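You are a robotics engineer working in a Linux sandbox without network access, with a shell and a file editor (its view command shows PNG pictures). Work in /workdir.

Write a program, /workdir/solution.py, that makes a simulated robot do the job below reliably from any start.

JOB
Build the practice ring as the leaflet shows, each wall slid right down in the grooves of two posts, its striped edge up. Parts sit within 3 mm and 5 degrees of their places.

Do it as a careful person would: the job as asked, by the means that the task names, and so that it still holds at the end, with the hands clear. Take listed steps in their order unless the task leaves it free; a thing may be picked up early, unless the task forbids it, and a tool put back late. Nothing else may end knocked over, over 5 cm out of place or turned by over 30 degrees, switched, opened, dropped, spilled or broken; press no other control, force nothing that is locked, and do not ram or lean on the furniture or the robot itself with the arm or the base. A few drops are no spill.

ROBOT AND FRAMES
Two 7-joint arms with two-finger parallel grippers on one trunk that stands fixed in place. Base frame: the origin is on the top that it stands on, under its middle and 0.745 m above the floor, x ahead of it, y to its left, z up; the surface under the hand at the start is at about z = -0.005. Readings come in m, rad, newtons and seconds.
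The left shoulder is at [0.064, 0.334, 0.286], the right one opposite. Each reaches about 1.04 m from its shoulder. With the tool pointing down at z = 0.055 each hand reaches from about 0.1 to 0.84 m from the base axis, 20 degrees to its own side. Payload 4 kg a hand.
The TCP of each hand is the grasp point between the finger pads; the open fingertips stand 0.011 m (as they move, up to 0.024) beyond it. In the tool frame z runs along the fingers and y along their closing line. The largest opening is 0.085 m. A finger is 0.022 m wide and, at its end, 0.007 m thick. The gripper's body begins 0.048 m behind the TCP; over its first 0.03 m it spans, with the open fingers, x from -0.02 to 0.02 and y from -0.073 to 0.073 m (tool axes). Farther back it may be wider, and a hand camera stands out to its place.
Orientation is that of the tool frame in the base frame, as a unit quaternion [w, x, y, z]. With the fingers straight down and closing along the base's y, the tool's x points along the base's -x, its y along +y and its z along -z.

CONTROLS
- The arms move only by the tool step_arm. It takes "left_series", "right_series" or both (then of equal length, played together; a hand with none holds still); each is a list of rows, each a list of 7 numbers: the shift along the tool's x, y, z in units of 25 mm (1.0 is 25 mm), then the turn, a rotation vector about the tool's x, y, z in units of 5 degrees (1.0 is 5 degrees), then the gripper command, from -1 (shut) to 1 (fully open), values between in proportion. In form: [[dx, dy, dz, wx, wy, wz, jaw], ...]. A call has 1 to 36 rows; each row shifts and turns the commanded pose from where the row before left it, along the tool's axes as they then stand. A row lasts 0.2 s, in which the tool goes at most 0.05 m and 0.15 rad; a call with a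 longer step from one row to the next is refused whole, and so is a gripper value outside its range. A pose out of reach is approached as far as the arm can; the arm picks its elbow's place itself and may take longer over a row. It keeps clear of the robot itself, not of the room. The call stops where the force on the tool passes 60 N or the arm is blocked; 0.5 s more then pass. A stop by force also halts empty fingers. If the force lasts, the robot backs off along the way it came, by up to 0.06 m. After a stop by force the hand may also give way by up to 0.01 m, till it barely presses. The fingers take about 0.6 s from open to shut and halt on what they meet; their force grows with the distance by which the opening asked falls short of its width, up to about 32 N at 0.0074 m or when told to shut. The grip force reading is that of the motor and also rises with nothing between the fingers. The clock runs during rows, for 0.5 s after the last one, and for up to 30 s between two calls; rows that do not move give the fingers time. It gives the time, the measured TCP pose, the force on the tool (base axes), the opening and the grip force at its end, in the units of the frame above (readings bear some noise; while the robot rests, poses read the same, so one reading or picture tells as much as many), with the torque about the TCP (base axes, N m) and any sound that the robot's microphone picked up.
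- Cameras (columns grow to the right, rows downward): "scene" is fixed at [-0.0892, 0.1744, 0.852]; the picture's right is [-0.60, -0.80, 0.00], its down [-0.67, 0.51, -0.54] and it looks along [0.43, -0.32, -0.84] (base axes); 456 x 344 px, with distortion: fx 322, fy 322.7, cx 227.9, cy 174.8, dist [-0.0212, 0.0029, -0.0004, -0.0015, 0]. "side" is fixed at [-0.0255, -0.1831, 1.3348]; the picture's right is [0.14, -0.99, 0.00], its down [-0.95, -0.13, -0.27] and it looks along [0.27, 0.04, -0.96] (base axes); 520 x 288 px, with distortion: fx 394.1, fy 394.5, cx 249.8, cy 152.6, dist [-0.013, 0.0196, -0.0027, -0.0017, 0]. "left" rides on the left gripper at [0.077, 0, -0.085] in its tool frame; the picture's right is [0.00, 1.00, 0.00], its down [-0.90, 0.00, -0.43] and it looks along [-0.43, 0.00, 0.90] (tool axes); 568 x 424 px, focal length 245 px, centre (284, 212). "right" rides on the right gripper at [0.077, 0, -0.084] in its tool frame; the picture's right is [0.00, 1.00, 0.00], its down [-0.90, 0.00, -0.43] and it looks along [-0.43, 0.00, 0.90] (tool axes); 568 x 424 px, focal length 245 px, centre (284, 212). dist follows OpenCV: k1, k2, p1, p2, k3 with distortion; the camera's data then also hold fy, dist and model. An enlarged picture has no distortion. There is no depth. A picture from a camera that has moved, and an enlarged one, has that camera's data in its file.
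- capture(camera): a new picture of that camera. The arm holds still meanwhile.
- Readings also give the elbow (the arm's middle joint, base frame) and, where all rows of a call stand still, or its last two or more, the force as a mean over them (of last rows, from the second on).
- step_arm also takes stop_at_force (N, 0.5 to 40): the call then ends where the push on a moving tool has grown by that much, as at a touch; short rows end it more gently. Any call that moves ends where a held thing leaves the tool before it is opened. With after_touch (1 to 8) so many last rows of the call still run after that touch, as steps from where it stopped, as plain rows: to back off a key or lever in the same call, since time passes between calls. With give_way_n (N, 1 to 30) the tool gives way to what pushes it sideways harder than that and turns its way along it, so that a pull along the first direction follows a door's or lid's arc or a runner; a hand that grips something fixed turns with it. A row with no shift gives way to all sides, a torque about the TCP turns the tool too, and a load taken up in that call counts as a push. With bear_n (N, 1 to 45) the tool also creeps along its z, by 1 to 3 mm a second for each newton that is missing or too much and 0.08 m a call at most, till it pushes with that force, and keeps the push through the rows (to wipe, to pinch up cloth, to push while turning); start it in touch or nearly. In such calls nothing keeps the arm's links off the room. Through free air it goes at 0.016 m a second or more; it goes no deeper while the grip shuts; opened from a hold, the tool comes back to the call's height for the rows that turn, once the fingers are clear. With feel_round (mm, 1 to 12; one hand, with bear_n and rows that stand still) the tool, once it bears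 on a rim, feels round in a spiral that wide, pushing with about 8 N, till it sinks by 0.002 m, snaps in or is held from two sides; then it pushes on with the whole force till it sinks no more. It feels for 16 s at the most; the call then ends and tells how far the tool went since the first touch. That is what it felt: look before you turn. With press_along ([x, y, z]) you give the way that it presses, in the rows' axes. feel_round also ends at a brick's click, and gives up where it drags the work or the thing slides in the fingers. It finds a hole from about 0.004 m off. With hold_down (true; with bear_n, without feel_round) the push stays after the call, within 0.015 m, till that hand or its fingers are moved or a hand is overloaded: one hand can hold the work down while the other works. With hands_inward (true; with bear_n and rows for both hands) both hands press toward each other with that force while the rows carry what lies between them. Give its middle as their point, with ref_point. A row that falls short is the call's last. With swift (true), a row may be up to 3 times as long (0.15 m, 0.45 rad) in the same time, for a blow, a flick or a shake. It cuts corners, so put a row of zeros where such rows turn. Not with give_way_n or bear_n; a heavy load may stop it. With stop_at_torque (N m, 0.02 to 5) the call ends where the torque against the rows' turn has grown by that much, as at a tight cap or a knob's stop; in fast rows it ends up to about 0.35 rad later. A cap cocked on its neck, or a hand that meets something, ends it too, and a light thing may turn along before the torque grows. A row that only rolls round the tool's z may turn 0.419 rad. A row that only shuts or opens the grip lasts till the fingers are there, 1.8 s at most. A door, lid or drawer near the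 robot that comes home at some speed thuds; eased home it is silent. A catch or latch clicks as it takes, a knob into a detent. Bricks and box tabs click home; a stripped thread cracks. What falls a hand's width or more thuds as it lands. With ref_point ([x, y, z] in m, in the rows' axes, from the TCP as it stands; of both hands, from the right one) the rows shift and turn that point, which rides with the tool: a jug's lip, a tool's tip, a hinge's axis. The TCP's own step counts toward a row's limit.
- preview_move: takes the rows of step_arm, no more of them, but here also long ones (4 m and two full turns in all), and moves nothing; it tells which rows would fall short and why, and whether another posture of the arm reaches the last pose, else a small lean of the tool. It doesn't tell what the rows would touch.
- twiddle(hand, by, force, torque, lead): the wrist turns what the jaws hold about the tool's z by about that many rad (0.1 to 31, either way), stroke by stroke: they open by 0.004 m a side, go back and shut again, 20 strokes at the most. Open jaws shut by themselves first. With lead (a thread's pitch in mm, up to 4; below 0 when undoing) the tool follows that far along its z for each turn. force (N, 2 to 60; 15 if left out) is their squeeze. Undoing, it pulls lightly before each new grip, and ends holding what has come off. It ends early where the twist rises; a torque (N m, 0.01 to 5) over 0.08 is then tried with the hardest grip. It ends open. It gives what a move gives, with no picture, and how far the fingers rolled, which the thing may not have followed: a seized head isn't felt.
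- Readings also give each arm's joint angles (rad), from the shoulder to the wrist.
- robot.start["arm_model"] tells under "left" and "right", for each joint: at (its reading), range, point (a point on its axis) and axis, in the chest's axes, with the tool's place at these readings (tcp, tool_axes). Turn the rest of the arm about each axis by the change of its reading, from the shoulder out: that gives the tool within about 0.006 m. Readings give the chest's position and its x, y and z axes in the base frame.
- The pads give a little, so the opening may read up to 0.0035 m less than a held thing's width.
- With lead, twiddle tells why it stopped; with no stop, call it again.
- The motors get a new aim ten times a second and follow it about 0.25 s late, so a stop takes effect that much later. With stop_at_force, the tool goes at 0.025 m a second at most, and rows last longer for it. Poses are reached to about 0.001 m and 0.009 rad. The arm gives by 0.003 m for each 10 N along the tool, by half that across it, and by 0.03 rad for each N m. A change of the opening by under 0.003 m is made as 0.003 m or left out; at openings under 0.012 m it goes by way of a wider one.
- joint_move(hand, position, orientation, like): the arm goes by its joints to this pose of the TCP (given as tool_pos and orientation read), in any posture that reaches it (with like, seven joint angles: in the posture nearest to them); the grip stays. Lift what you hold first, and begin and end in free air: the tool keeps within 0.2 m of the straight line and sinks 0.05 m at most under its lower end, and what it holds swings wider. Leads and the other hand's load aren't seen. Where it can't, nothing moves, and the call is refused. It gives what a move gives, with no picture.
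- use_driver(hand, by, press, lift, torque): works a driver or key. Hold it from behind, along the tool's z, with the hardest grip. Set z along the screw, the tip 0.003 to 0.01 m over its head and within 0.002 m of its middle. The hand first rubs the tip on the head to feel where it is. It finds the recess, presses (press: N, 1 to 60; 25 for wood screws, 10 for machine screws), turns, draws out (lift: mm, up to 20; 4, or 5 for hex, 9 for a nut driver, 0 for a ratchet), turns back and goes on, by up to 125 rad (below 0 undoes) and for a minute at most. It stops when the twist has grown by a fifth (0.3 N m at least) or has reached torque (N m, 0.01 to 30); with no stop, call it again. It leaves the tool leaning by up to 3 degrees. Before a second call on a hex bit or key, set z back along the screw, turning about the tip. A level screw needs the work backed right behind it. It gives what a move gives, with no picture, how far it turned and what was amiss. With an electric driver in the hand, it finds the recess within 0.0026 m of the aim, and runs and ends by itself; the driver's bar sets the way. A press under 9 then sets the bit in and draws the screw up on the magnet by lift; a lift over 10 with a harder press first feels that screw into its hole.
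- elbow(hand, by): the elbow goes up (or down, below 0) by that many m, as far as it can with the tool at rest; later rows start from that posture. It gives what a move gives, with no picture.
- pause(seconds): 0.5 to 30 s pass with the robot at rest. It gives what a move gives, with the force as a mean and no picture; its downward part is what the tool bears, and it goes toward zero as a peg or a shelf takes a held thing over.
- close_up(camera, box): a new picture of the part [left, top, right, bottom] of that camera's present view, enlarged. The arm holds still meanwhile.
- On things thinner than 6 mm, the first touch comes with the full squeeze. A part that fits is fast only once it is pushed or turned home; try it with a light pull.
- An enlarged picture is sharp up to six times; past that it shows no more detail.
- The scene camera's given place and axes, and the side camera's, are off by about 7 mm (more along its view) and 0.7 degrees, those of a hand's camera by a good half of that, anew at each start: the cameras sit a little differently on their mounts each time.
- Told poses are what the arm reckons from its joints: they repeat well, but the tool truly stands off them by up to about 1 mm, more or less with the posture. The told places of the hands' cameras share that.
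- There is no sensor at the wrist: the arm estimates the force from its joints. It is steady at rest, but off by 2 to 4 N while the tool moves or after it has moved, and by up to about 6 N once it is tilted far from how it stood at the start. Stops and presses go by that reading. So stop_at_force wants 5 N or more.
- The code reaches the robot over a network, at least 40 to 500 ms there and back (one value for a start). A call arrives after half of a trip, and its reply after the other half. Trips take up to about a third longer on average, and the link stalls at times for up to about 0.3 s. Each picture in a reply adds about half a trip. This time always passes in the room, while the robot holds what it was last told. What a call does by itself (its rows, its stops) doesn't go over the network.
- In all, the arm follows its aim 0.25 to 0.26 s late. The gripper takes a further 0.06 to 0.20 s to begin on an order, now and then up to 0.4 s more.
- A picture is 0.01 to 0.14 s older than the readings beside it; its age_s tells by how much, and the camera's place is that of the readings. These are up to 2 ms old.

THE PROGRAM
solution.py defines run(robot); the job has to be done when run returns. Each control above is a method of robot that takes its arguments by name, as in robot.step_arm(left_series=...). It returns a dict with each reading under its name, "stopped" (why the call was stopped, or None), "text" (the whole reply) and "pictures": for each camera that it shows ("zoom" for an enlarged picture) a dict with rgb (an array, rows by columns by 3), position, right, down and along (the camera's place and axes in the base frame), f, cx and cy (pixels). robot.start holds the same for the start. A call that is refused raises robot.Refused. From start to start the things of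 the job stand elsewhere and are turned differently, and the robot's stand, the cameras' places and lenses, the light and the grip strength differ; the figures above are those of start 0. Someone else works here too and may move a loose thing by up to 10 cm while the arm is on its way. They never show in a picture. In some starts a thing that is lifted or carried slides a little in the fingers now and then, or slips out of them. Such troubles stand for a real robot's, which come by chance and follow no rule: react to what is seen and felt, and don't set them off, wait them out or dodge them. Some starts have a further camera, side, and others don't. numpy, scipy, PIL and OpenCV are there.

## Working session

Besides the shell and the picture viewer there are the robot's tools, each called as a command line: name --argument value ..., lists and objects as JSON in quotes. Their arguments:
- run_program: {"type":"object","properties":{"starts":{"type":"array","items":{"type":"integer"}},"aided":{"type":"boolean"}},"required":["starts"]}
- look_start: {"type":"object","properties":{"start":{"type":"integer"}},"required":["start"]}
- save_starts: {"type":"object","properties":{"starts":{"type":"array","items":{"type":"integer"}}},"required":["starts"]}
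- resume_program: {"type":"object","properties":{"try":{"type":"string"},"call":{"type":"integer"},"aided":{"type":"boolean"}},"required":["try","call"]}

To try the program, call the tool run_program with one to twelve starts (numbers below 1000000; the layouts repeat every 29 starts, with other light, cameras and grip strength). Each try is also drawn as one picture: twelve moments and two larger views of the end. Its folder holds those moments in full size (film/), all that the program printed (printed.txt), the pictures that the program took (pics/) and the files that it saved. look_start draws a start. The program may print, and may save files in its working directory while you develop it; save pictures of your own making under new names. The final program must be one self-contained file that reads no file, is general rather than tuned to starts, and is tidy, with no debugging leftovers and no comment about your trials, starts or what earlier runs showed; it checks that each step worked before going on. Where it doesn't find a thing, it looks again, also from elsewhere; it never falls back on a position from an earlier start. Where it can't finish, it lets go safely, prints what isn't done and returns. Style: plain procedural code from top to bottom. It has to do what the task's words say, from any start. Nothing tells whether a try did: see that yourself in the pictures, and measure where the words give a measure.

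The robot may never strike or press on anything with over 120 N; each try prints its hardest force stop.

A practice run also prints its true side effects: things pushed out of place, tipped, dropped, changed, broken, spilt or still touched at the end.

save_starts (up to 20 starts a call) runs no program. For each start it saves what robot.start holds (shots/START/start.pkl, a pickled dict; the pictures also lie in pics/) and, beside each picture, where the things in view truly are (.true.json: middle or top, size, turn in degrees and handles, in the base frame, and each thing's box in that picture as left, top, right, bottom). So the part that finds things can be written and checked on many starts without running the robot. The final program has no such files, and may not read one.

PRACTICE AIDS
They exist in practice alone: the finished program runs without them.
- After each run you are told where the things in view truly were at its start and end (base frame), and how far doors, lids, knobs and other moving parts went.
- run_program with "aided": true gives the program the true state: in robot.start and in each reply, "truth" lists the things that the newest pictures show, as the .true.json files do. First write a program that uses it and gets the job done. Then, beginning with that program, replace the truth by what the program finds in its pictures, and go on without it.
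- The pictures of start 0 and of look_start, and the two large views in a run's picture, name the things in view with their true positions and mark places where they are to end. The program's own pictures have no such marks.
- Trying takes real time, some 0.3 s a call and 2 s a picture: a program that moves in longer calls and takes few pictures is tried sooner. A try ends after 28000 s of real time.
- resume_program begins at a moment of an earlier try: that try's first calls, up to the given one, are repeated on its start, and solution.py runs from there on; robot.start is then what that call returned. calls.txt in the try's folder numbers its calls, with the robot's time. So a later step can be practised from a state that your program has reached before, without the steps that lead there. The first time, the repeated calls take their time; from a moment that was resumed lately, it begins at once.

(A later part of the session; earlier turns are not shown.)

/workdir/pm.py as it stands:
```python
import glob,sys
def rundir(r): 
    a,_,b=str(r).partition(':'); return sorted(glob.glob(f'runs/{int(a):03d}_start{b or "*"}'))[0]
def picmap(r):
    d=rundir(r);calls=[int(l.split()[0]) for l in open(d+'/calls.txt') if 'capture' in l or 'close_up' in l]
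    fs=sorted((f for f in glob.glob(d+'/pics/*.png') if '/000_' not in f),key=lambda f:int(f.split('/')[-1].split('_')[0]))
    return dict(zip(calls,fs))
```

```bash
cd /workdir && awk '$1>=470' runs/025_start1028/log.txt | cut -c1-200; cat src/80_handle.py
```

```text
 470  770.6 sight wall 0.946 [-3.54 0.63 0.58 0 0.01 -0.03]
 473  774.2 sight wall 0.694 [0.06 0.09 -0.02 0 0 -0.03]
 474  775.6 gripped 0.004 0.004 [0.4 -0.9 -2.4 0.01 0.13 -0.04]
 475  775.6 sight wall 0.575 [-0.97 0.12 -0.02 0.03 0.06 0.08]
 481  783.9 board 1.000 [0.19 0.3 0.47 -0.2 0.02 -0.04]
 482  786.8 bring [0 -100 91] off [-0.55 0.33 0.25 -0.04 0.25 -0.17] [-0.9 1.3 -0.3 -0.06 -0.1 0.11]
 483  788.9 bring [0 -100 84.5] off [-0.54 -0.42 1.12 -0.05 -0.17 -0.08] [-1.1 -0.3 1.9 0.26 -0.12 0.04]
 484  792.4 short right the force on the tool changed by as much as was asked [7.25 -0.74 29.4 -0.01 0.09 -0.01]
 484  792.4 bring [0 -100 26] off [-0.89 -0.65 30.3 0 0.09 -0.01] [-1.9 -1.7 0.8 0.27 -0.33 0.11]
 491  812.2 short right the force on the tool changed by as much as was asked [2.92 -0.13 11.66 -0.03 -0.1 -0.28]
 499  824.5 inspect wall right 1 1.000 [279.4 -348.2 34.73 0.02 -0.06 17.07]
 505  834.8 inspect wall right 2 0.987 [279.6 -348.1 34.41 0 -0.04 17.05]
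 505  834.8 PLAN wall wall 1 right 1.076 [302 -416.1 34.57 0.02 0.01 17.48] [40 -0 25 180 -0 0]
 509  848.4 sight wall 0.946 [-2.1 0.16 -0.01 0 0 -0.07]
 512  852.1 sight wall 0.750 [-1.35 -0.18 -0.02 0 0 0.08]
 513  853.4 gripped 0.004 0.004 [-0.9 -0.2 -0.1 0.16 -0.16 0.07]
 514  853.4 sight wall 0.350 [-1.1 0.05 0.04 0.04 0.06 0.08]
 520  862.5 board 1.000 [-0.12 -0.08 0.19 -0.08 0.04 0.04]
 521  865.3 bring [0 -100 91] off [-0.18 0.4 0.33 -0.05 -0.06 -0.15] [-0.9 0.1 -0.7 -0.03 -0.15 -0.09]
 522  867.5 bring [0 -100 84.5] off [0.87 -0.12 1.95 -0.08 -0.47 -0.15] [-1.5 0.1 2.2 0.13 -0.31 -0.03]
 523  869.2 bring [0 -100 116] off [-0.09 0.09 0.54 -0.05 -0.06 -0.15] [-0.4 1.3 -3.7 -0.19 -0.04 -0.13]
 524  869.2 board 1.000 [0.06 0.05 0.13 -0 0.01 0]
 525  872.1 bring [0 -100 91] off [-0.02 0.17 -0.11 -0.06 -0.06 -0.15] [0.6 1.5 0.5 -0.17 0.01 0.1]
 526  874.2 bring [0 -100 84.5] off [0.06 0.25 -0.21 -0.06 -0.06 -0.15] [-0.9 1 1 -0.16 -0.2 -0.02]
 527  880.0 bring [0 -100 26] off [-0.45 0.03 1.61 -0.1 0.27 -0.15] [-2.3 -1.6 3.2 -0.29 -0.13 -0.06]
 533  890.5 board 1.000 [-0.17 0.02 -0.67 0.3 -0.08 0.02]
 534  890.5 misfit wall 1 0.872 [-0.48 0 0.26 0 -0.21 -0]
 534  890.5 PLAN wall wall 3 right 3.151 [279.6 -348.1 34.41 0 -0.04 17.05] [17 -0 29 -179 0 19]
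 538  899.9 sight wall 0.957 [-2.18 0.44 -0.87 0 -0.01 -0.03]
 541  903.5 sight wall 0.726 [0.88 -0 -0.03 0 0 0.04]
 542  904.7 gripped 0.004 0.004 [-0.1 -1.2 -0.9 0.18 -0.13 0.04]
 543  904.7 sight wall 0.425 [0.1 0.04 -0.22 0.04 0.07 0.05]
 549  926.5 board 1.000 [-0.03 -0.54 0.25 0.28 0.05 -0.09]
 550  929.4 bring [0 100 91] off [-0.17 0.06 -0.23 0.01 0.05 0.06] [-1.1 -1.6 -0.2 0.22 -0.21 -0.03]
 551  931.5 bring [0 100 84.5] off [0.1 0.03 0.47 0.04 -0.27 -0.11] [-1 -0.1 2.2 -0.03 -0.16 -0.01]
 552  935.0 short right the force on the tool changed by as much as was asked [6.93 0.07 30.17 -0.04 -0.11 -0.1]
 552  935.0 bring [0 100 26] off [-0.51 0.1 30.92 0.02 -0.11 -0.1] [-0.9 0.4 2.2 0.13 -0.18 -0.11]
 561  964.5 short right the force on the tool changed by as much as was asked [0.26 0.27 7.44 0.02 0.12 -0.14]
 569  976.4 inspect wall right 1 0.903 [278.7 -347.7 29.47 -0.08 0.07 16.94]
 575  986.6 inspect wall right 2 0.984 [281 -347.3 34.12 -0.09 0.07 16.95]
 575  986.6 PLAN wall wall 3 right 3.257 [281 -347.3 34.12 -0.09 0.07 16.95] [17 -0 29 -179 0 19]
 579  995.7 sight wall 0.946 [-1.65 0.28 -0.2 -0 -0 0.01]
 582  999.3 sight wall 0.698 [-0.69 0.2 -0.02 0 0 0]
 583 1000.8 gripped 0.004 0.004 [-0.7 -1.2 -1.6 0.06 -0.08 0.05]
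 584 1000.8 sight wall 0.450 [0.52 0.02 -0.18 0.02 0.03 0.1]
 590 1017.3 board 1.000 [-0.46 0.42 0.42 -0.06 0.07 0.1]
 591 1020.2 bring [0 100 91] off [-0.21 -0.24 -0.94 0.1 -0.11 -0.18] [-0.9 -0.2 0.7 0.06 -0.24 0.05]
 592 1022.3 bring [0 100 84.5] off [-0.6 -0.61 -0.22 0.05 -0.36 -0.18] [-1.8 0.3 1 0.06 -0.22 0.05]
 593 1025.7 short right the force on the tool changed by as much as was asked [7.42 -0.37 30.52 -0.06 -0.2 -0.16]
 593 1025.7 bring [0 100 26] off [-0.92 -0.32 31.33 0.03 -0.2 -0.17] [-1.9 -1.3 1.2 0.28 -0.21 0.04]
 600 1046.0 short right the force on the tool changed by as much as was asked [1.88 0.65 7.15 0.12 0.2 0.08]
 608 1057.8 inspect wall right 1 0.892 [282.3 -347 30.82 -0.12 0.19 17.45]
 614 1067.9 inspect wall right 2 0.984 [283.8 -346.7 34.2 -0.13 0.17 17.49]
 614 1067.9 PLAN wall wall 3 right 3.826 [283.8 -346.7 34.2 -0.13 0.17 17.49] [45 -0 29 -179 0 19]
 618 1088.1 sight wall 0.892 [-0.41 0.32 0.12 -0 0 0.02]
 621 1091.6 sight wall 0.667 [-0.89 -0.13 -0.04 0 0 0.02]
 622 1093.3 gripped 0.004 0.004 [0 -1 -1.5 0.1 -0.02 0.05]
 623 1093.3 sight wall 0.275 [-1.13 0.06 0.27 0.01 0.02 0.05]
 629 1114.8 board 1.000 [0.46 -0.18 -0.18 0.08 -0.04 -0.18]
 630 1117.6 bring [0 100 91] off [0.72 -0.19 0.13 0.11 0.38 0.19] [0.3 2.7 -2 -0.36 -0.07 -0.04]
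 631 1119.8 bring [0 100 84.5] off [0.01 -0.8 0.4 0.14 0.21 0.28] [1.5 1.7 -1.4 -0.2 0.16 0.02]
 632 1122.4 short right the force on the tool changed by as much as was asked [9.15 -0.17 40.72 -0 0.29 0.2]
 632 1122.4 bring [0 100 26] off [-0.42 -0.33 41.96 0.04 0.29 0.2] [0.9 0 -1.2 0.06 0.02 -0.02]
 641 1151.2 short right the force on the tool changed by as much as was asked [1.53 0.02 9.71 0.04 -0.03 -0.01]
 649 1162.9 inspect wall right 1 0.892 [282.5 -347.3 32.89 -0.01 -0.04 17.4]
 655 1173.0 inspect wall right 2 0.984 [282 -347.5 34.12 -0.03 -0.01 17.39]
 655 1173.0 PLAN wall wall 3 right 4.264 [282 -347.5 34.12 -0.03 -0.01 17.39] [40 -0 25 180 -0 0]
 660 1194.6 sight wall 0.947 [-1.61 0.33 -0.01 0 0 0.07]
 663 1198.3 sight wall 0.659 [-1.56 -0.2 -0.02 0 0 0.09]
 664 1199.5 gripped 0.004 0.004 [-0.1 0.1 -0.2 -0.05 -0.14 0]
 665 1199.5 sight wall 0.275 [-1.54 -0.11 0.11 0.04 0.06 0.08]
 666 1201.9 short right the held thing left the tool [-0.28 -0.17 -2.4 0.09 -0.1 -0.07]
 666 1201.9 LOST wall [0.281 -0.348 0.125]
 671 1208.4 board 1.000 [0.3 0.23 -0.69 -0.21 0.02 0.1]
 692 1242.7 noted wall [314.7 -337.8 33.74 0 0 19.5]
 692 1242.7 noted wall [264.7 -75.79 33.74 0 0 111]
 698 1250.3 inspect wall right 1 0.892 [303.8 -338.8 33.79 -0 0 15.56]
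 704 1260.4 inspect wall right 2 0.382 [302.9 -339.1 36.33 0 0 15.56]
 709 1267.5 inspect wall right 3 0.367 [306.5 -338.5 42.86 -0 0.01 15.64]
 715 1274.3 inspect wall right 4 0.354 [292.4 -345.9 38.05 0.01 0.02 23.21]
 722 1287.0 inspect wall right 5 0.286 [306.4 -338.4 41.6 -0 0.03 15.61]
 729 1297.0 inspect wall right 1 0.212 [275.5 -106.8 33.72 0 0 108.7]
 729 1297.0 fallen wall [0.48, 0.4, 0.4, 0.88, 0.88, 0.75]
 729 1297.0 noted wall [303.6 -339 39.92 -11.86 -0.73 -163.7]
 741 1317.7 inspect wall right 2 0.942 [303.4 -339.1 39.68 -12.11 0.2 -163.7]
 747 1328.2 inspect wall right 3 0.968 [303.6 -339.3 39.8 -11.97 -0.94 -163.7]
 747 1328.2 fallen wall [0.48, 0.4, 0.4, 0.88, 0.88, 0.75]
 747 1328.2 PLAN wall wall 3 right 4.209 [303.6 -339.3 39.8 -11.97 -0.94 -163.7] [-7 0 29 -0 -168 -0]
 752 1353.2 sight wall 1.000 [-0.27 -0.47 0.04 0.05 0 -0.01]
 755 1356.5 sight wall 0.789 [-0.16 0.04 0.05 0.03 0 -0.05]
 756 1358.0 gripped 0.004 0.004 [-1 -2.4 -3.3 0.28 -0.29 0.09]
 757 1358.0 sight wall 0.875 [-0.63 0.02 0.39 0.03 0.01 -0.19]
 762 1374.4 board 1.000 [-0.37 -0.39 0.87 0.14 -0.01 0.03]
 763 1377.0 bring [0 100 91] off [0.26 0.13 0.74 -0.2 0.07 0.15] [-2.5 0 -2.5 0.14 -0.3 -0.05]
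 764 1379.2 bring [0 100 84.5] off [-0.02 0.34 0.44 -0.2 0.07 0.15] [-2 1.1 -0.9 -0.05 -0.32 0.01]
 765 1384.9 bring [0 100 26] off [-0.02 0.66 1.43 -0.21 0.22 0.24] [-0.7 0.9 2.6 -0.16 -0.08 -0.02]
 773 1396.9 board 1.000 [0.07 0.03 -0.68 -0.32 0.03 -0.05]
 774 1396.9 misfit wall 3 0.919 [-0.44 0 0.66 0 0.27 -0]
 778 1402.2 board 1.000 [-0.07 0.12 0.02 0.01 -0.07 0.04]
 779 1402.2 misfit the lid 1.000 [-0.47 -0.14 0.77 0.12 -0.17 0.06]
 780 1402.2 board 1.000 [-0.03 -0.03 0.02 0.03 -0.01 0.01]
 781 1402.2 misfit the tyre 0.609 [0.06 0.15 0.98 0.13 -0.05 0]
 782 1402.2 board 1.000 [0.02 0.02 0.01 -0.02 -0 -0.01]
 783 1402.2 misfit post 1 0.000 [0 -0 0 0 0 -0]
 784 1402.2 board 1.000 [-0 -0 -0.04 0.04 0.01 0]
 785 1402.2 misfit post 2 0.575 [-0.71 0.05 11.15 -0.05 -0.05 -2.33]
 786 1402.2 board 1.000 [0.01 0.01 0 -0.03 0.01 0]
 787 1402.2 misfit post 3 0.682 [-0.36 0.01 0.3 -0 -0.01 -0.26]
 788 1402.2 board 1.000 [-0 0.01 -0.02 0.01 0.02 -0.01]
 789 1402.2 misfit post 4 0.745 [0.09 -0.13 0.13 0 0 -1.32]
 790 1402.2 board 1.000 [-0 -0.02 -0.07 0 -0.04 0.01]
 791 1402.2 misfit wall 1 0.000 [-0 0 0 -0 -0 0]
 792 1402.2 board 1.000 [0 0.01 0.14 0.02 -0.02 -0.01]
 793 1402.2 misfit wall 2 0.924 [-0.36 0 0.31 -0 -0.85 -0]
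 794 1402.2 board 1.000 [-0.02 0.01 0 -0.05 0.02 -0]
 795 1402.2 misfit wall 3 0.938 [-0.56 0 0.74 0 0.47 -0]
 796 1402.2 board 1.000 [0 -0.01 0.02 0.05 -0.03 0.01]
 797 1402.2 misfit wall 4 0.941 [-0.03 0 -0.7 0 0.55 -0]
 798 1402.2 board 1.000 [-0.01 0.01 -0.01 -0.03 -0.02 -0]
 799 1402.2 misfit post 1 0.000 [0 -0 0 0 -0 0]
 806 1420.5 board 1.000 [0.53 0.16 -0.06 -0.04 0.04 0.01]
 807 1420.5 misfit post 1 0.720 [0.25 -0.39 -0.07 0.01 0.01 0.26]
 808 1420.5 board 1.000 [0.01 0 -0.02 -0.01 0.02 -0]
 809 1420.5 misfit post 2 0.741 [-0.56 0.32 0.03 -0 -0.02 -0.03]
 813 1425.6 board 1.000 [-0.41 -0.02 -0.18 0.18 -0.03 -0]
 814 1425.6 misfit wall 1 0.867 [0.06 0 0.38 0 -0.16 -0]
# ---------------------------------------------------------------- handling the parts

#DBG<
def wrench(job, hand):
    return np.r_[job["reading"][hand + "_wrist_force"], job["reading"][hand + "_moment"]]
#DBG>


def sight_part(job, hand, part):
    """Measures a part that keeps still from where the hand stands. Tells whether it was seen."""
    if hand not in job["calibrated"]:
        return False
    view = zoom_on(job, hand, part, 14)
    slack = np.repeat([1.5 * MM, 0.005], 3) if holders(job, part) else resting_slack(part["pose"])
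    pose, share = fit_part([view], part["kind"], part["pose"], 3 * MM, slack)
    log(job, "sight", part["kind"], share, mmdeg(inv(part["pose"]) @ pose))  #DBG
    if share < 0.55:
        return False
    part["pose"] = pose
    if job["held"][hand]:
        part["in hand"] = inv(view["tool"]) @ pose
    return True


def lift(job, hand, back=0.0):
    """Takes the hand back along its fingers, then up until it and what it holds are clear of the kit."""
    start = job["aim"][hand]
    away = start @ shift(z=-back)
    above = raised(job, away, carried_points(job, hand))
    return follow(job, hand, glide(start, away, 0.012) + glide(away, above, 0.012), rest=1)


def let_go(job, hand, back=BACK_OFF):
    """Opens the fingers a little and takes them off the part."""
    part = job["held"][hand]
    if part:
        job["held"][hand], part["measured"] = None, False
        set_opening(job, hand, gape(part["width"]))
        lift(job, hand, back)


def measure_held(job, hand):
    """Looks whether the part has slid since it was gripped. Tells whether its place is known."""
    part = job["held"][hand]
    if part["kind"] == "wall" or hand not in job["calibrated"]:
        return True
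    view = look_closely(job, hand, np.vstack([solid_of(part), solid_of(part) - 0.02 * UP]), 10)
    view["open"][:] = 1
    seen = fit_held(view, part["kind"], part.get("seen in hand", part["in hand"]), "seen in hand" in part)
    log(job, "held", *job_debug.pop("held", [None]))  #DBG
    part.setdefault("seen in hand", part["in hand"] if seen is None else seen)
    if seen is None:
        return False
    slide = seen @ inv(part["seen in hand"])
    corners = apply(part["in hand"], box_corners(HALF[part["kind"]]))
    if norm(apply(slide, corners) - corners, axis=1).max() > 1.2 * MM:
        part["in hand"], part["seen in hand"] = slide @ part["in hand"], seen
        part["pose"] = view["tool"] @ part["in hand"]
    return True


def reach_for(job, hand, tool):
    """Moves the open fingers round a part. Tells whether they got there without touching."""
    before = tool @ shift(z=-BACK_OFF)
    way = glide(job["aim"][hand], before, 0.01) + glide(before, tool, 0.01)
    return can_follow(job, hand, way) and follow(job, hand, way, rest=2, stop_at_force=9)


def close_on(job, hand, width):
    """Shuts the fingers. Tells whether they hold something of this width, and opens them if not."""
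    set_opening(job, hand, 0)
    log(job, "gripped", opening_now(job, hand), width, wrench(job, hand))  #DBG
    if abs(opening_now(job, hand) - width) < 2.4 * MM + 0.02 * width:
        return True
    set_opening(job, hand, gape(width))
    return False


def note_held(job, plan):
    """Notes that the hand holds the part, and measures how."""
    hand, part = plan["hand"], plan["part"]
    job["held"][hand], part["width"], part["in hand"] = part, plan["grip"]["width"], inv(plan["grip"]["pose"])
    part["pose"], part["may be tipped"] = tool_now(job, hand) @ part["in hand"], False
    part.pop("seen in hand", None)
    sight_part(job, hand, part)
    measure_held(job, hand)


def pick(job, plan):
    """Grips the part, if it is still where it was seen, and lifts it. Tells whether that worked."""
    hand, part, grip = plan["hand"], plan["part"], plan["grip"]
    job["opening"][hand] = gape(grip["width"])
    tool = part["pose"] @ grip["pose"]
    if travel(job, hand, raised(job, tool @ shift(z=-BACK_OFF), carried_points(job, hand))):
        part["measured"] = False
        if sight_part(job, hand, part):
            tool, part["came from"] = part["pose"] @ grip["pose"], part["pose"]
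            if (reach_for(job, hand, tool) and sight_part(job, hand, part)
                    and norm((part["pose"] @ grip["pose"] - tool)[:3, 3]) < 3 * MM
                    and close_on(job, hand, grip["width"])):
                note_held(job, plan)
                return lift(job, hand) and measure_held(job, hand)
            lift(job, hand, BACK_OFF)
    job["failed"].append((hand, tool))
    return False


def hand_over(job, giver, places):
    """Passes the held part to the other hand. Returns the plan for that hand, or None."""
    part = job["held"][giver]
    for _ in range(3):
        in_hand = part["in hand"]
        plan = plan_hand_over(job, giver, part, {"pose": inv(in_hand), "width": part["width"]}, places, {})
        if plan["cost"] < NO_PLAN: log(job, "PLAN pass", plan["place"] and plan["place"]["name"], plan["hand"], plan["cost"], mmdeg(plan["meeting"]))  #DBG
        if not (plan["cost"] < NO_PLAN and travel(job, giver, plan["meeting"] @ inv(in_hand))
                and measure_held(job, giver)):
            return None
        if part["in hand"] is in_hand:
            break
    taker, grip = plan["hand"], plan["grip"]
    job["opening"][taker] = gape(grip["width"])
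    taken = travel(job, taker, part["pose"] @ grip["pose"] @ shift(z=-0.08))
    if taken:
        sight_part(job, taker, part)
        taken = (reach_for(job, taker, part["pose"] @ grip["pose"]) and not has_slipped(job, giver)
                 and close_on(job, taker, grip["width"]))
        if not taken:
            lift(job, taker, 0.08)
    if taken:
        let_go(job, giver, 0.08)
        note_held(job, plan)
    park(job, giver if taken else taker)
    job["busy"] = taker if taken else giver
    return plan if taken and not has_slipped(job, taker) else None


def bring(job, hand, pose, step, **by_feel):
    """Moves the held part straight toward a pose in the board's frame.

    Returns how far above that pose it ends, which is infinite if it has slipped out.
    """
    part = job["held"][hand]
    if part:
        goal = job["board"] @ pose @ inv(part["in hand"])
        follow(job, hand, glide(job["aim"][hand], goal, step), rest=2, **by_feel)
        log(job, "bring", (pose[:3, 3] * 1000).round(1), "off", mmdeg(inv(job["board"] @ pose) @ part["pose"]), wrench(job, hand))  #DBG
    return (part["pose"] - job["board"] @ pose)[2, 3] if job["held"][hand] else np.inf


def feed_in(job, plan):
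    """Lines the held part up by sight and lowers it by feel. Tells whether it went home."""
    hand, part, place, goal = plan["hand"], plan["part"], plan["place"], plan["goal"]
    entry = place["entry"]
    over = shift(z=entry + 0.028) @ goal
    if not travel(job, hand, job["board"] @ over @ inv(part["in hand"])):
        return False
    for aside in FEEL_AROUND:
        if not (job["held"][hand] and measure_held(job, hand)):
            return False
        refit_board(job, hand)
        aim = goal @ shift(*aside)
        if not entry:
            return bring(job, hand, shift(z=-MM) @ aim, 1.5 * MM, stop_at_force=7) < 8 * MM
        if (bring(job, hand, shift(z=entry + 3 * MM) @ aim, 3 * MM, stop_at_force=7) < 1.6 * MM
                and bring(job, hand, shift(z=entry - 3.5 * MM) @ aim, 1.2 * MM, stop_at_force=7) < 1.6 * MM):
            if place["let go"]:
                return True
            left = bring(job, hand, shift(z=-2 * MM) @ aim, 2.5 * MM, stop_at_force=10)
            if left < min(0.5 * entry, 0.013):
                return True
            if part["kind"] == "wall":
                # With one end on top of a post it tips in the fingers, which the camera can't see.
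                part["may be tipped"] = True
                lift(job, hand)
                return False
        bring(job, hand, over, 8 * MM)
    return False


def put_down(job, hand):
    """Sets down what the hand still holds, on a free spot if it gets there."""
    part = job["held"][hand]
    if not part:
        return
    rests = [job["board"] @ place["pose"] @ frame(yaw=spin)
             for place in free_places(job, part, rest_places(job, part["kind"])) for spin in (0, np.pi)]
    tools = [pose @ inv(part["in hand"]) for pose in rests + [part["came from"]]]
    known = {}
    for tool in sorted(tools, key=lambda tool: hold_cost(job, hand, tool, part["width"], part, known))[:4]:
        if not job["held"][hand] or travel(job, hand, shift(z=0.07) @ tool):
            break
    if job["held"][hand]:
        fall = solid_of(part)[:, 2].min() - table_height(job)
        follow(job, hand, glide(job["aim"][hand], shift(z=-fall) @ job["aim"][hand], 1.5 * MM),
               stop_at_force=14 if part["may be tipped"] else 7)
        let_go(job, hand)


def drag(job, part):
    """Sets the shut fingertips on a part that can't be gripped and draws it toward more room."""
    half, up, known = HALF[part["kind"]], part["pose"][2, :3], {}
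    points = apply(part["pose"], box_points(0, half, 0.01))
    around = kit_boxes(job, [part]) + robot_boxes()
    if points[:, 2].min() < table_height(job) + BOARD_THICK / 2:
        around += floor_boxes(job)[1:]

    def room(way):
        return sum(min(0.03, box_distance(around, moved), clutter_distance(job, moved))
                   for moved in np.linspace(points, points + way, 4)[1:])

    way = max((0.045 * frame(yaw=yaw * DEG)[:3, 0] for yaw in range(0, 360, 20)), key=room)
    options = []
    for hand, along, yaw, pitch in itertools.product(sorted(job["calibrated"]), (0, -0.4, 0.4, -0.8, 0.8),
                                                     range(0, 360, 20), range(-60, 61, 15)):
        inner = along * half * np.eye(3)[half.argmax()]
        top = apply(part["pose"], inner) + np.min((half - np.sign(up) * inner) / (abs(up) + 1e-9)) * UP
        tool = tool_down(top + 0.011 * UP, yaw * DEG, pitch * DEG) @ shift(z=-fingertip(0))
        cost = sum(hold_cost(job, hand, pose, 0, part, known)
                   for pose in (tool @ shift(z=-BACK_OFF), shift(*way) @ tool))
        cost += abs(along) + crowding(job, apply(tool, hand_points(0)), [part])
        options.append({"cost": cost, "hand": hand, "tool": tool})
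    plan, part["measured"] = cheapest(options), False
    hand, tool = plan["hand"], plan["tool"]
    log(job, "DROP drag", part["kind"], hand, plan["cost"], way, mmdeg(part["pose"]))  #DBG
    job["opening"][hand] = 0
    before = tool @ shift(z=-BACK_OFF)
    if plan["cost"] < NO_PLAN and travel(job, hand, raised(job, before, hand_points(0))):
        if reach_for(job, hand, tool):
            follow(job, hand, glide(job["aim"][hand], shift(z=-0.014) @ tool, 1.5 * MM), stop_at_force=7)
            follow(job, hand, glide(job["aim"][hand], shift(*way) @ job["aim"][hand], 3 * MM),
                   bear_n=7, press_along=(-tool[2, :3]).tolist(), stop_at_force=20)
        lift(job, hand, BACK_OFF)
    job["failed"].append((hand, before))


def misfit(job, hand, place):
    """The pose of the part at this place, seen from where the hand stands, against its proper one."""
    part = place["part"]
    refit_board(job, hand)
    part["pose"] = proper = job["board"] @ place["pose"]
    view = zoom_on(job, hand, part, 20)
    slack = {"lid": (1, 1, 3, 80, 80, 30), "tyre": (0.5, 0.5, 3, 10, 10, 0), "post": (0.5, 0.5, 3, 2, 2, 30),
             "wall": (0.5, 0.01, 3, 0.1, 30, 0.1)}[part["kind"]]
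    fits = [fit_part([view], part["kind"], shift(z=high * MM) @ proper, 3 * MM, np.array(slack) / 1000)
            for high in (0, 3, 6, 10)]
    pose, share = fits[0] if fits[0][1] > 0.6 else max(fits, key=lambda fit: fit[1])
    log(job, "misfit", place["name"], share, mmdeg(inv(proper) @ pose))  #DBG
    return inv(proper) @ pose if share > 0.4 else None


def press_home(job, hand, place, off):
    """Presses with the fingertips on the side of the part that stands highest."""
    half = HALF[place["kind"]]
    spot = np.r_[half[:2] * np.clip(20 * off[2, :2], -0.6, 0.6) * (place["kind"] in ("lid", "wall")), half[2]]
    opening = job["opening"][hand] = 0.016 if place["kind"] == "tyre" else 0
    tools = [job["board"] @ place["pose"] @ tool_down(spot, k * np.pi / 2) @ shift(z=-fingertip(opening))
             for k in range(4)]
    tool = min(tools, key=lambda tool: hold_cost(job, hand, shift(z=0.006) @ tool, opening, place["part"], {}))
    if travel(job, hand, shift(z=0.03) @ tool):
        follow(job, hand, glide(job["aim"][hand], shift(z=-3 * MM) @ tool, 1.5 * MM), stop_at_force=12)
        lift(job, hand)


def is_home(off):
    return off is not None and norm(off[:3, 3]) < 1.8 * MM and norm(to_vector(off)[3:]) < 3.5 * DEG


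def check_place(job, hand, place):
    """Makes sure that the part sits right, pressing it home if need be. Else it counts as loose."""
    part, proper = place["part"], job["board"] @ place["pose"]
    part["seated"] = part["measured"] = True
    part["pose"] = proper
    if part["kind"] != "wall" and is_home(misfit(job, hand, place)):
        return True
    outward = unit((proper - job["board"])[:3, 3] * [1, 1, 0])
    for slant in (0.7, -0.7, 0.5):
        hand = look_at(job, proper[:3, 3], 0.25, [hand], unit(slant * outward - UP)) or hand
        off = misfit(job, hand, place)
        if is_home(off):
            return True
        if off is not None and slant != 0.5:
            press_home(job, hand, place, off)
    place["part"], part["seated"], part["measured"] = None, False, False
    return False


def check_ring(job):
    """Looks the finished ring over. Tells for each place whether its part sits right."""
    hand = look_at(job, job["board"][:3, 3], 0.26) or job["busy"]
    doubtful = [place for place in job["places"] if not is_home(misfit(job, hand, place))]
    return [check_place(job, hand, place) for place in doubtful]


def carry_out(job, plan, places):
    """Makes one move as planned. Whatever goes wrong, it ends with both hands empty."""
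    if not pick(job, plan):
        plan = None
    for _ in range(2):
        if plan and not plan["place"]:
            plan = hand_over(job, plan["hand"], places)
    if plan and plan["place"]:
        hand, place = plan["hand"], plan["place"]
        if feed_in(job, plan):
            let_go(job, hand)
            if place["name"] and plan["part"]["sure"]:
                place["part"] = plan["part"]
                check_place(job, hand, place)
        elif job["held"][hand]:
            print(f"The {place['kind']} didn't go home and has to be gripped anew.")
            job["failed"].append((hand, plan["tool"]))
    for hand in HANDS:
        put_down(job, hand)


def note_seated(job):
    """Counts a loose part that is found sitting in a place of its own kind as placed."""
    for place in job["places"]:
        for part in parts_of(job, place["kind"]):
            off = inv(job["board"] @ place["pose"]) @ part["pose"]
            spin = wrap(yaw_of(off), SAME_TURN[part["kind"]] * DEG) * (part["kind"] != "tyre") - yaw_of(off)
            if not place["part"] and not part["seated"] and is_home(off @ frame(yaw=spin)):
                place["part"], part["seated"] = part, True
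                log(job, "DROP adopted", place["name"])  #DBG
```

```bash
cd /workdir && cat src/00_head.py src/10_geom.py src/20_motion.py src/90_run.py
```

```text
"""Builds the practice ring: lid into the pit, tyre onto the peg, four posts, four walls.

The hand cameras are calibrated on the board's print. Each part is found, measured from close
by, gripped, measured again in the fingers, lined up by sight, fed in by feel and checked.
Lengths are in metres, angles in radians, poses are 4 x 4 matrices in the base frame.
"""
import functools
import itertools

import cv2
import numpy as np
from numpy.linalg import inv, norm
from scipy.ndimage import gaussian_filter, gaussian_filter1d, map_coordinates
from scipy.optimize import least_squares, linear_sum_assignment
from scipy.spatial.transform import Rotation

MM = 0.001
DEG = np.pi / 180

# The robot.
HANDS = ("left", "right")
SHOULDER = {"left": np.array([0.06, 0.33, 0.286]), "right": np.array([0.06, -0.33, 0.286])}
UPPER_ARM, FOREARM, WRIST_TO_TCP = 0.421, 0.314, 0.309
JOINT_SENSE = {"left": np.array([-1, 1, 1, 1, 1, 1, 1]), "right": np.array([1, 1, -1, 1, -1, 1, -1])}
FULL_OPENING = 0.085
FINGERS_DOWN = np.diag([-1.0, 1.0, -1.0, 1.0])
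CAMERA_PLACE = np.array([0.077, 0.0, -0.086])
CAMERA_BOX = ((0.0725, 0, -0.105), (0.0325, 0.025, 0.03))
PICTURE_SIZE = np.array([568, 424])

# The kit. A part's frame lies in its middle, the board's in the middle of its top face.
# A post's grooves face its +x and +y; a wall runs along its x.
BOARD_HALF, BOARD_THICK, HOLE_DEPTH, PEG_HEIGHT = 0.125, 0.018, 0.014, 0.022
PIT, PEG = (0.0, 0.055), (-0.06, 0.0)
SOCKETS = ((-0.1, -0.1), (0.1, -0.1), (0.1, 0.1), (-0.1, 0.1))
HALF = {"lid": np.array([0.022, 0.022, 0.008]), "tyre": np.array([0.016, 0.016, 0.007]),
        "post": np.array([0.010, 0.010, 0.037]), "wall": np.array([0.0955, 0.002, 0.028])}
SAME_TURN = {"lid": 90, "tyre": 30, "post": 360, "wall": 180}
TYRE_HOLE, HOLDER_FLOOR = 0.0059, 0.012
BAND_HALF, BAND_LOW, BAND_HIGH, STRIPES = 0.0846, 0.0121, 0.0233, 10
SIDES = np.array([[1.0, 0, 0], [0, 1, 0], [-1, 0, 0], [0, -1, 0]])
UP = np.array([0, 0, 1.0])
SIGHTS = np.array([[0, 0, -1], [0.54, 0, -0.84], [-0.15, 0.52, -0.84], [-0.15, -0.52, -0.84]])

# Typical colours, used only for the direction in which colour changes across an edge.
GREY, DARK, WOOD = (165, 155, 140), (65, 55, 52), (150, 120, 82)
RED, BLUE, GREEN, YELLOW = (185, 52, 50), (120, 155, 185), (70, 105, 75), (205, 185, 75)

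# The part of the table that is searched and mapped.
AREA_LOW, AREA_HIGH = np.array([-0.2, -0.95]), np.array([0.9, 0.75])
ROUGH_TABLE, MAP_CELL, MAP_LEVELS = -0.005, 0.005, 0.006 + 0.02 * np.arange(15)

# Moving: clearances, the offsets tried where a part doesn't enter, and the cost that rules a plan out.
TRAVEL_HEIGHT, BACK_OFF = 0.105, 0.03
FEEL_AROUND = MM * np.array([(0, 0), (0, 0), (0, 0.9), (0, -0.9), (1, 0), (-1, 0),
                             (0, 1.8), (0, -1.8), (2, 0), (-2, 0)])
NO_PLAN = 50
# ---------------------------------------------------------------- geometry

def frame(place=(0, 0, 0), yaw=0.0):
    """A 4 x 4 pose from a place and a turn about the vertical."""
    pose = np.eye(4)
    pose[:2, :2] = [[np.cos(yaw), -np.sin(yaw)], [np.sin(yaw), np.cos(yaw)]]
    pose[:3, 3] = place
    return pose


def from_vector(vector):
    """A pose from a shift and a rotation vector."""
    pose = np.eye(4)
    pose[:3, :3] = cv2.Rodrigues(np.array(vector[3:], float))[0]
    pose[:3, 3] = vector[:3]
    return pose


def to_vector(pose):
    return np.r_[pose[:3, 3], Rotation.from_matrix(pose[:3, :3]).as_rotvec()]


def turn(x=0.0, y=0.0, z=0.0):
    return from_vector([0, 0, 0, x, y, z])


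def shift(x=0.0, y=0.0, z=0.0):
    return frame((x, y, z))


def apply(pose, points):
    return np.asarray(points, float) @ pose[:3, :3].T + pose[:3, 3]


def yaw_of(pose):
    return np.arctan2(pose[1, 0] - pose[0, 1], pose[0, 0] + pose[1, 1])


def tilt_of(pose):
    return np.arccos(np.clip(pose[2, 2], -1, 1))


def wrap(angle, period=2 * np.pi):
    return (angle + period / 2) % period - period / 2


def unit(vectors):
    vectors = np.asarray(vectors, float)
    return vectors / np.maximum(norm(vectors, axis=-1, keepdims=True), 1e-12)
# ---------------------------------------------------------------- moving the arms

def tool_down(place, yaw, pitch=0.0):
    """A tool pose with the fingers down, turned by yaw and leaning about the closing line."""
    return frame(place, yaw) @ FINGERS_DOWN @ turn(y=pitch)


def tool_now(job, hand):
    w, x, y, z = job["reading"][hand + "_orientation"]
    pose = frame(job["reading"][hand + "_tool_pos"])
    pose[:3, :3] = Rotation.from_quat([x, y, z, w]).as_matrix()
    return pose


def opening_now(job, hand):
    return job["reading"][hand + "_grip_width"]


def wrist_offset(hand, pose):
    return pose[:3, 3] - WRIST_TO_TCP * pose[:3, 2] - SHOULDER[hand]


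def elbow_offset(wrist):
    """Where the elbow stands from the shoulder when it is as high as it can be."""
    span = np.clip(norm(wrist), UPPER_ARM - FOREARM + MM, UPPER_ARM + FOREARM - MM)
    line, along = unit(wrist), (UPPER_ARM ** 2 - FOREARM ** 2 + span ** 2) / (2 * span)
    return along * line + np.sqrt(UPPER_ARM ** 2 - along ** 2) * unit(UP - line[2] * line)


def posture(hand, pose):
    """The joint angles for a tool pose, with the elbow up and the wrist untwisted."""
    wrist = wrist_offset(hand, pose)
    bearing = np.arctan2(wrist[1], wrist[0])
    wrist = np.array([norm(wrist[:2]), 0, wrist[2]])
    elbow = elbow_offset(wrist)
    upper, fore = np.arctan2(elbow[0], elbow[2]), np.arctan2(wrist[0] - elbow[0], wrist[2] - elbow[2])
    rest = turn(y=-fore) @ frame(yaw=-bearing) @ pose
    side = np.copysign(1, rest[0, 2])
    return np.array([bearing, upper, 0, fore - upper, np.arctan2(side * rest[1, 2], side * rest[0, 2]),
                     side * tilt_of(rest), np.arctan2(-side * rest[2, 1], side * rest[2, 0])])


def tool_at(hand, joints):
    pose = frame(SHOULDER[hand])
    for roll, bend, length in zip(joints[::2], joints[1::2], (UPPER_ARM, FOREARM, WRIST_TO_TCP)):
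        pose = pose @ frame(yaw=roll) @ turn(y=bend) @ shift(z=length)
    return pose @ frame(yaw=joints[6] + np.pi)


def glide(start, goal, step=0.04, angle=0.13):
    """Evenly spaced poses on the direct way, without the start."""
    spin = to_vector(inv(start) @ goal)[3:]
    way = goal[:3, 3] - start[:3, 3]
    count = max(1, int(np.ceil(max(norm(way) / step, norm(spin) / angle))))
    return [shift(*way * k / count) @ start @ turn(*spin * k / count) for k in range(1, count + 1)]


def rows_along(start, poses, opening):
    jaw = float(np.clip(2 * opening / FULL_OPENING - 1, -1, 1))
    rows = []
    for before, after in zip([start] + poses, poses):
        step = to_vector(inv(before) @ after)
        rows.append([*map(float, step[:3] / 0.025), *map(float, step[3:] / (5 * DEG)), jaw])
    return rows


def can_follow(job, hand, poses):
    """Asks the robot whether the arm gets through these poses from where it stands."""
    keep = np.unique(np.linspace(0, len(poses) - 1, 36).round().astype(int))
    rows = rows_along(job["aim"][hand], [poses[k] for k in keep], job["opening"][hand])
    try:
        text = job["robot"].preview_move(**{hand + "_series": rows})["text"]
    except job["robot"].Refused:
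        log(job, "preview refused")  #DBG
        return False
    if "fall short" in text: log(job, "preview", len(rows), text[:260].replace("\n", " "))  #DBG
    return "fall short" not in text


def follow(job, hand, poses, rest=0, **by_feel):
    """Drives through the poses, then rests for some rows.

    Tells whether the hand got there and still has what it held.
    """
    poses = list(poses) or [job["aim"][hand]]
    poses += [poses[-1]] * rest
    for first in range(0, len(poses), 36):
        chunk = poses[first:first + 36]
        rows = rows_along(job["aim"][hand], chunk, job["opening"][hand])
        job["reading"] = job["robot"].step_arm(**{hand + "_series": rows}, **by_feel)
        now = tool_now(job, hand)
        miss = to_vector(inv(now) @ chunk[-1])
        short = job["reading"]["stopped"] or norm(miss[:3]) > 9 * MM or norm(miss[3:]) > 3 * DEG
        # Rows count from the commanded pose, which the readings scatter around in free air.
        scatter = np.repeat([0.6 * MM, 0.3 * DEG], 3)
        free = now @ from_vector(np.clip(miss * np.repeat([0.75, 0.9], 3), -scatter, scatter))
        job["aim"][hand] = now if short else chunk[-1] if by_feel else free
        if short: log(job, "short", hand, str(job["reading"]["stopped"]).split("): ")[-1].split(";")[0], mmdeg(from_vector(miss)))  #DBG
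        if has_slipped(job, hand) or short:
            return False
    return True


def swing(job, hand, pose, joints):
    """Goes to a pose by the joints. Tells whether the hand got there and still has what it held."""
    x, y, z, w = Rotation.from_matrix(pose[:3, :3]).as_quat().tolist()
    try:
        job["reading"] = job["robot"].joint_move(hand=hand, position=pose[:3, 3].tolist(), orientation=[w, x, y, z],
                                                 like=(joints * JOINT_SENSE[hand]).tolist())
    except job["robot"].Refused:
        import sys; log(job, "refused", hand, pose[:3, 3], joints, str(sys.exc_info()[1]))  #DBG
        direct = glide(job["aim"][hand], pose, 0.03)
        return can_follow(job, hand, direct) and follow(job, hand, direct)
    job["aim"][hand] = tool_now(job, hand) if job["reading"]["stopped"] else pose
    if job["reading"]["stopped"]: log(job, "short", hand, "swing", str(job["reading"]["stopped"])[:90])  #DBG
    return not has_slipped(job, hand) and not job["reading"]["stopped"]


def has_slipped(job, hand):
    """Keeps track of the held part. If it is gone, the loose parts nearby need a new look."""
    part = job["held"][hand]
    if not part:
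        return False
    part["pose"] = tool_now(job, hand) @ part["in hand"]
    if opening_now(job, hand) > 1.5 * MM:
        return False
    log(job, "LOST", part["kind"], part["pose"][:3, 3])  #DBG
    print(f"The {part['kind']} slipped out of the fingers and has to be found again.")
    job["held"][hand] = None
    forget(job, part)
    for other in job["parts"]:
        if not other["seated"] and norm(other["pose"][:2, 3] - part["pose"][:2, 3]) < 0.22:
            other["measured"] = False
    return True


def without(parts, skip):
    return [part for part in parts if not any(part is other for other in skip)]


def forget(job, part):
    job["parts"] = without(job["parts"], [part])
    if part["real"]:
        job["last seen"][part["kind"]] = part["pose"][:2, 3]


def set_opening(job, hand, opening):
    job["opening"][hand] = opening
    follow(job, hand, [], rest=1)
# ---------------------------------------------------------------- the job

def new_job(robot):
    """What the program knows about the robot and the table."""
    cells = ground_grid(AREA_LOW, AREA_HIGH, MAP_CELL, 0).shape[:2]
    job = {"robot": robot, "reading": robot.start, "busy": None, "calibrated": set(), "board": None,
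           "parts": [], "holder": [], "places": ring_places(), "failed": [], "last seen": {},
           "clutter": np.full(cells, len(MAP_LEVELS), np.uint8), "looked at": np.zeros(cells, bool)}
    for hand in HANDS:
        picture, tool = robot.start["pictures"][hand], tool_now(job, hand)
        outward = tool[:3, 3] - SHOULDER[hand]
        foot = frame(SHOULDER[hand] * [1, 1, 0], np.arctan2(outward[1], outward[0]))
        parked = foot @ tool_down((0.36, 0, 0.7), np.pi, 45 * DEG)
        for name, value in (("aim", tool), ("opening", FULL_OPENING), ("held", None), ("park", parked),
                            ("mount", np.eye(4)), ("camera error", np.eye(4)), ("cast", np.zeros(3, np.float32))):
            job.setdefault(name, {})[hand] = value
        view = make_view(job, hand, picture)
        job["mount"][hand] = inv(tool) @ view["told"]
        job.setdefault("lens", {})[hand] = {"f": view["f"], "centre": view["centre"]}
    update_map(job, [])
    return job


def prepare(job):
    """Finds the board, calibrates the cameras on it and takes stock of the table."""
    for hand in HANDS:
        rise(job, hand)
        park(job, hand)
    for hand in HANDS:
        if job["board"] is None:
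            job["board"] = find_board(job, look(job, hand))
    for y in (0, -0.2, 0.2, -0.4, 0.4, -0.6, 0.6):
        if job["board"] is None:
            hand = look_at(job, np.array([0.35, y, ROUGH_TABLE]), 0.52, HANDS)
            job["board"] = find_board(job, look(job, hand)) if hand else None
    if job["board"] is None:
        return False
    views = []
    for hand in HANDS[::-1] * 2:
        if hand not in job["calibrated"] and norm(job["board"][:2, 3] - SHOULDER[hand][:2]) < 0.62:
            views += calibrate(job, hand)
    if views:
        job["table hues"] = table_hues(job, views)
        for kind in HALF:
            note_upright(job, views, kind, AREA_LOW, AREA_HIGH)
        update_map(job, views)
    return bool(views)


def build(job):
    """Fills the places in the leaflet's order, then checks them all once more."""
    checks = drags = 0
    for _ in range(40):
        if not all(gather(job, kind) for kind in HALF):
            return
        note_seated(job)
        empty = [place for place in job["places"] if not place["part"]]
        if not empty:
            checks += 1
            if checks > 2 or all(check_ring(job)):
                return
            continue
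        places = [place for place in empty if place["kind"] == empty[0]["kind"]]
        loose = [part for part in parts_of(job, empty[0]["kind"]) if not part["seated"]]
        plan = choose(job, [part for part in loose if not stands_upright(part)], places) or choose(job, loose, places)
        if plan:
            log(job, "PLAN", plan["part"]["kind"], plan["place"]["name"] if plan["place"] else "None pass", plan["hand"], plan["cost"], mmdeg(plan["part"]["pose"]), mmdeg(plan["grip"]["pose"]).round())  #DBG
            carry_out(job, plan, places)
        elif drags < 4:
            drags += 1
            drag(job, min(loose, key=stands_upright))
        else:
            log(job, "NO PLAN")  #DBG
            return


def run(robot):
    calls = [0]  #DBG
    robot = Counted(robot, calls)  #DBG
    job = new_job(robot)
    job["calls"] = calls  #DBG
    try:
        if prepare(job):
            build(job)
    except robot.Refused as refusal:
        print("The robot refused a call:", refusal)
    finally:  #DBG
        save_debug(job)  #DBG
    for hand in HANDS:
        put_down(job, hand)
    if job["busy"]:
        park(job, job["busy"])
    missing = [place["name"] for place in job["places"] if not place["part"]]
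    print("Not in place: " + ", ".join(missing) if missing else "The ring is built.")
    save_debug(job)  #DBG
```

```bash
cd /workdir && awk '$1>=380 && $1<=484' runs/025_start1028/log.txt | cut -c1-200; cat m.py; ls runs/025_start1028/ runs/025_start1028/pics | head -40; sed -n 465,500p runs/025_start1028/calls.txt
```

```text
 384  598.9 sight post 1.000 [0.12 -0.18 -0.25 -0 0 0.04]
 387  602.6 sight post 1.000 [0.02 0.04 0.14 0 0.01 -0.11]
 388  603.9 gripped 0.020 0.020 [-0.7 -2.2 2.2 0.18 -0.18 0.04]
 389  603.9 sight post 1.000 [-0.26 -0.1 -0.09 0.23 -0.04 0.01]
 390  603.9 held 0.920 [-0.22 -0.05 -0.21 0.12 -0.29 0.09]
 392  606.9 held 0.910 [-0.07 -0 -0.03 -0 -0.09 0.01]
 397  616.7 held 0.940 [0.13 -0.03 0.06 -0.03 -0.08 0.04]
 398  616.7 board 1.000 [0.42 -0.15 0.64 -0.18 -0.14 -0.03]
 399  619.7 bring [-100 100 40] off [-0.48 0.2 0.53 0.05 0.2 -0.09] [-0.1 -0.6 0.9 0.06 0.17 0.19]
 400  621.8 bring [-100 100 33.5] off [-0.43 0.47 1.52 -0.03 0.07 0.03] [-1.2 -2 4.8 0.63 0.24 0.29]
 401  624.0 bring [-100 100 21] off [-0.49 0.24 2.33 -0.05 0.19 0.03] [-0.2 -1 6.5 0.36 0.33 0.18]
 404  627.7 board 1.000 [-0.06 0.12 -0.01 0.06 0 -0.04]
 405  627.7 misfit post 4 0.766 [0.24 -0.07 0.5 0.01 -0.01 -0.2]
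 405  627.7 PLAN wall wall 2 right 0.325 [312.7 -450.4 34.67 0.02 0.01 17.5] [12 -0 25 180 -0 0]
 416  660.5 sight wall 1.000 [-0.07 -0.23 0.15 -0 0 -0.16]
 419  664.1 sight wall 1.000 [-0.04 0.04 0.04 -0 -0 -0.06]
 420  665.4 gripped 0.004 0.004 [-0.7 -0.1 -1.5 0.12 -0.21 0.03]
 421  665.4 sight wall 0.775 [0.13 -0.03 0.31 -0.03 -0.02 -0.17]
 427  675.1 board 1.000 [0.28 0.38 -0.63 0.24 -0.1 -0.15]
 428  678.0 bring [100 -0 91] off [-0.18 0.27 0.72 0.06 0.25 -0.07] [-0.6 -1 -0.1 0.16 -0.14 -0.04]
 429  680.1 bring [100 -0 84.5] off [0.3 0.43 0.22 0.06 0.25 -0.07] [0.5 -0.8 -0.2 0.16 0.09 0.03]
 430  685.9 bring [100 -0 26] off [0.01 0.46 1.73 0.01 -0.22 0.04] [-0.4 0.4 2.2 -0.09 -0.08 -0.02]
 437  696.3 board 1.000 [-0.1 -0.15 -0.2 -0.09 0.09 -0.01]
 438  696.3 misfit wall 2 0.872 [-0.16 0 0.24 0 -0.05 -0]
 438  696.3 PLAN wall wall 4 right 0.568 [291.1 -381.8 34.76 0.02 0.01 17.48] [17 -0 29 -179 0 19]
 442  710.9 sight wall 0.968 [-0.58 -0.04 -0.36 -0 -0 -0.13]
 445  714.4 sight wall 0.952 [0.46 -0.11 -0.01 0 0 -0.01]
 446  715.7 gripped 0.004 0.004 [-1.3 -0.7 1.6 0.01 -0.39 0.06]
 447  715.7 sight wall 0.725 [0.89 0.21 0.01 -0.04 -0.04 -0.09]
 453  725.5 board 1.000 [0.2 -0.28 0.77 -0.1 0.23 -0.01]
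 454  728.1 bring [-100 0 91] off [-0.46 0.03 -0.18 0.15 0.04 -0.02] [-1.4 -0.8 -0.2 0.09 -0.23 -0.02]
 455  730.3 bring [-100 0 84.5] off [-0.39 0.07 0.12 0.15 0.04 -0.02] [-1.7 -0.3 -0.3 0.08 -0.25 -0.02]
 456  736.0 bring [-100 0 26] off [-0.66 0.16 1.32 0.15 0.04 -0.02] [-2.6 -0.6 4.6 -0.03 -0.47 -0.05]
 464  754.4 board 1.000 [0.06 0.24 -0.87 0.08 -0.28 0.03]
 465  754.4 misfit wall 4 0.863 [-0.08 0 -0.23 0 -0.15 0]
 465  754.4 PLAN wall wall 1 right 0.564 [281.1 -347.8 32.59 0.03 0.01 17.47] [17 -0 29 -179 0 19]
 470  770.6 sight wall 0.946 [-3.54 0.63 0.58 0 0.01 -0.03]
 473  774.2 sight wall 0.694 [0.06 0.09 -0.02 0 0 -0.03]
 474  775.6 gripped 0.004 0.004 [0.4 -0.9 -2.4 0.01 0.13 -0.04]
 475  775.6 sight wall 0.575 [-0.97 0.12 -0.02 0.03 0.06 0.08]
 481  783.9 board 1.000 [0.19 0.3 0.47 -0.2 0.02 -0.04]
 482  786.8 bring [0 -100 91] off [-0.55 0.33 0.25 -0.04 0.25 -0.17] [-0.9 1.3 -0.3 -0.06 -0.1 0.11]
 483  788.9 bring [0 -100 84.5] off [-0.54 -0.42 1.12 -0.05 -0.17 -0.08] [-1.1 -0.3 1.9 0.26 -0.12 0.04]
 484  792.4 short right the force on the tool changed by as much as was asked [7.25 -0.74 29.4 -0.01 0.09 -0.01]
 484  792.4 bring [0 -100 26] off [-0.89 -0.65 30.3 0 0.09 -0.01] [-1.9 -1.7 0.8 0.27 -0.33 0.11]
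# m.py run[:start] cols scale call... : pictures by call number, with recorded fits drawn when 'd' is given
from dev import *
from pm import *
import pickle,os
r,cols,sc=sys.argv[1],int(sys.argv[2]),float(sys.argv[3]);ims=[];dr='d' in sys.argv
for n in sys.argv[4:]:
    if n=='d': continue
    if ':' in n: r=n;continue
    M=picmap(r);n=max(k for k in M if k<=int(n));im=cv2.imread(M[n])
    if dr:
        F=[f for f in pickle.load(open(rundir(r)+'/fits.pkl','rb')) if f['views'][-1]['call']==n]
        if F: f=max(F,key=lambda f:f['share']);im=draw(thaw(f['views'][-1],M),f['kind'],f['pose'])
    im=im[::-1,::-1].copy();cv2.putText(im,f'{r} {n}',(3,20),0,0.7,(0,255,0),2);ims.append(im)
grid(ims,cols,'v/a.png',sc)
runs/025_start1028/:
calls.txt
film
film.png
fits.pkl
job.pkl
log.txt
pics
printed.txt
solution.py

runs/025_start1028/pics:
000_left.json
000_left.png
000_right.json
000_right.png
000_scene.json
000_scene.png
000_side.json
000_side.png
016_left.json
016_left.png
024_right.json
024_right.png
029_right.json
029_right.png
035_right.json
035_right.png
040_right.json
040_right.png
047_right.json
047_right.png
060_left.json
060_left.png
065_left.json
065_left.png
072_left.json
072_left.png
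077_left.json
077_left.png
465 754.5 s close_up
466 762.4 s step_arm
467 766.1 s joint_move
468 769.7 s joint_move
469 770.6 s step_arm
470 770.6 s close_up
471 770.8 s preview_move
472 774.2 s step_arm
473 774.2 s close_up
474 775.6 s step_arm
475 775.7 s close_up
476 778.3 s step_arm
477 779.1 s step_arm
478 781.0 s joint_move
479 783.0 s joint_move
480 783.9 s step_arm
481 784.0 s capture
482 786.8 s step_arm
483 788.9 s step_arm
484 792.4 s step_arm
485 795.2 s step_arm
486 796.0 s step_arm
487 797.9 s joint_move
488 799.8 s joint_move
489 801.2 s step_arm
490 808.9 s step_arm
491 812.2 s step_arm
492 813.8 s step_arm
493 815.7 s step_arm
494 817.7 s step_arm
495 820.6 s joint_move
496 823.5 s joint_move
497 824.5 s step_arm
498 824.5 s close_up
499 824.6 s capture
500 826.1 s step_arm
```

```bash
cd /workdir && python3 m.py 025:1028 3 1.0 470 473 475 538 541 543 752 755 757
```

```text
(no output)
```

```bash
cd /workdir && python3 m.py 025:1028 3 1.0 470 473 475 505 538 541 752 755 757 d
```

```text
(no output)
```

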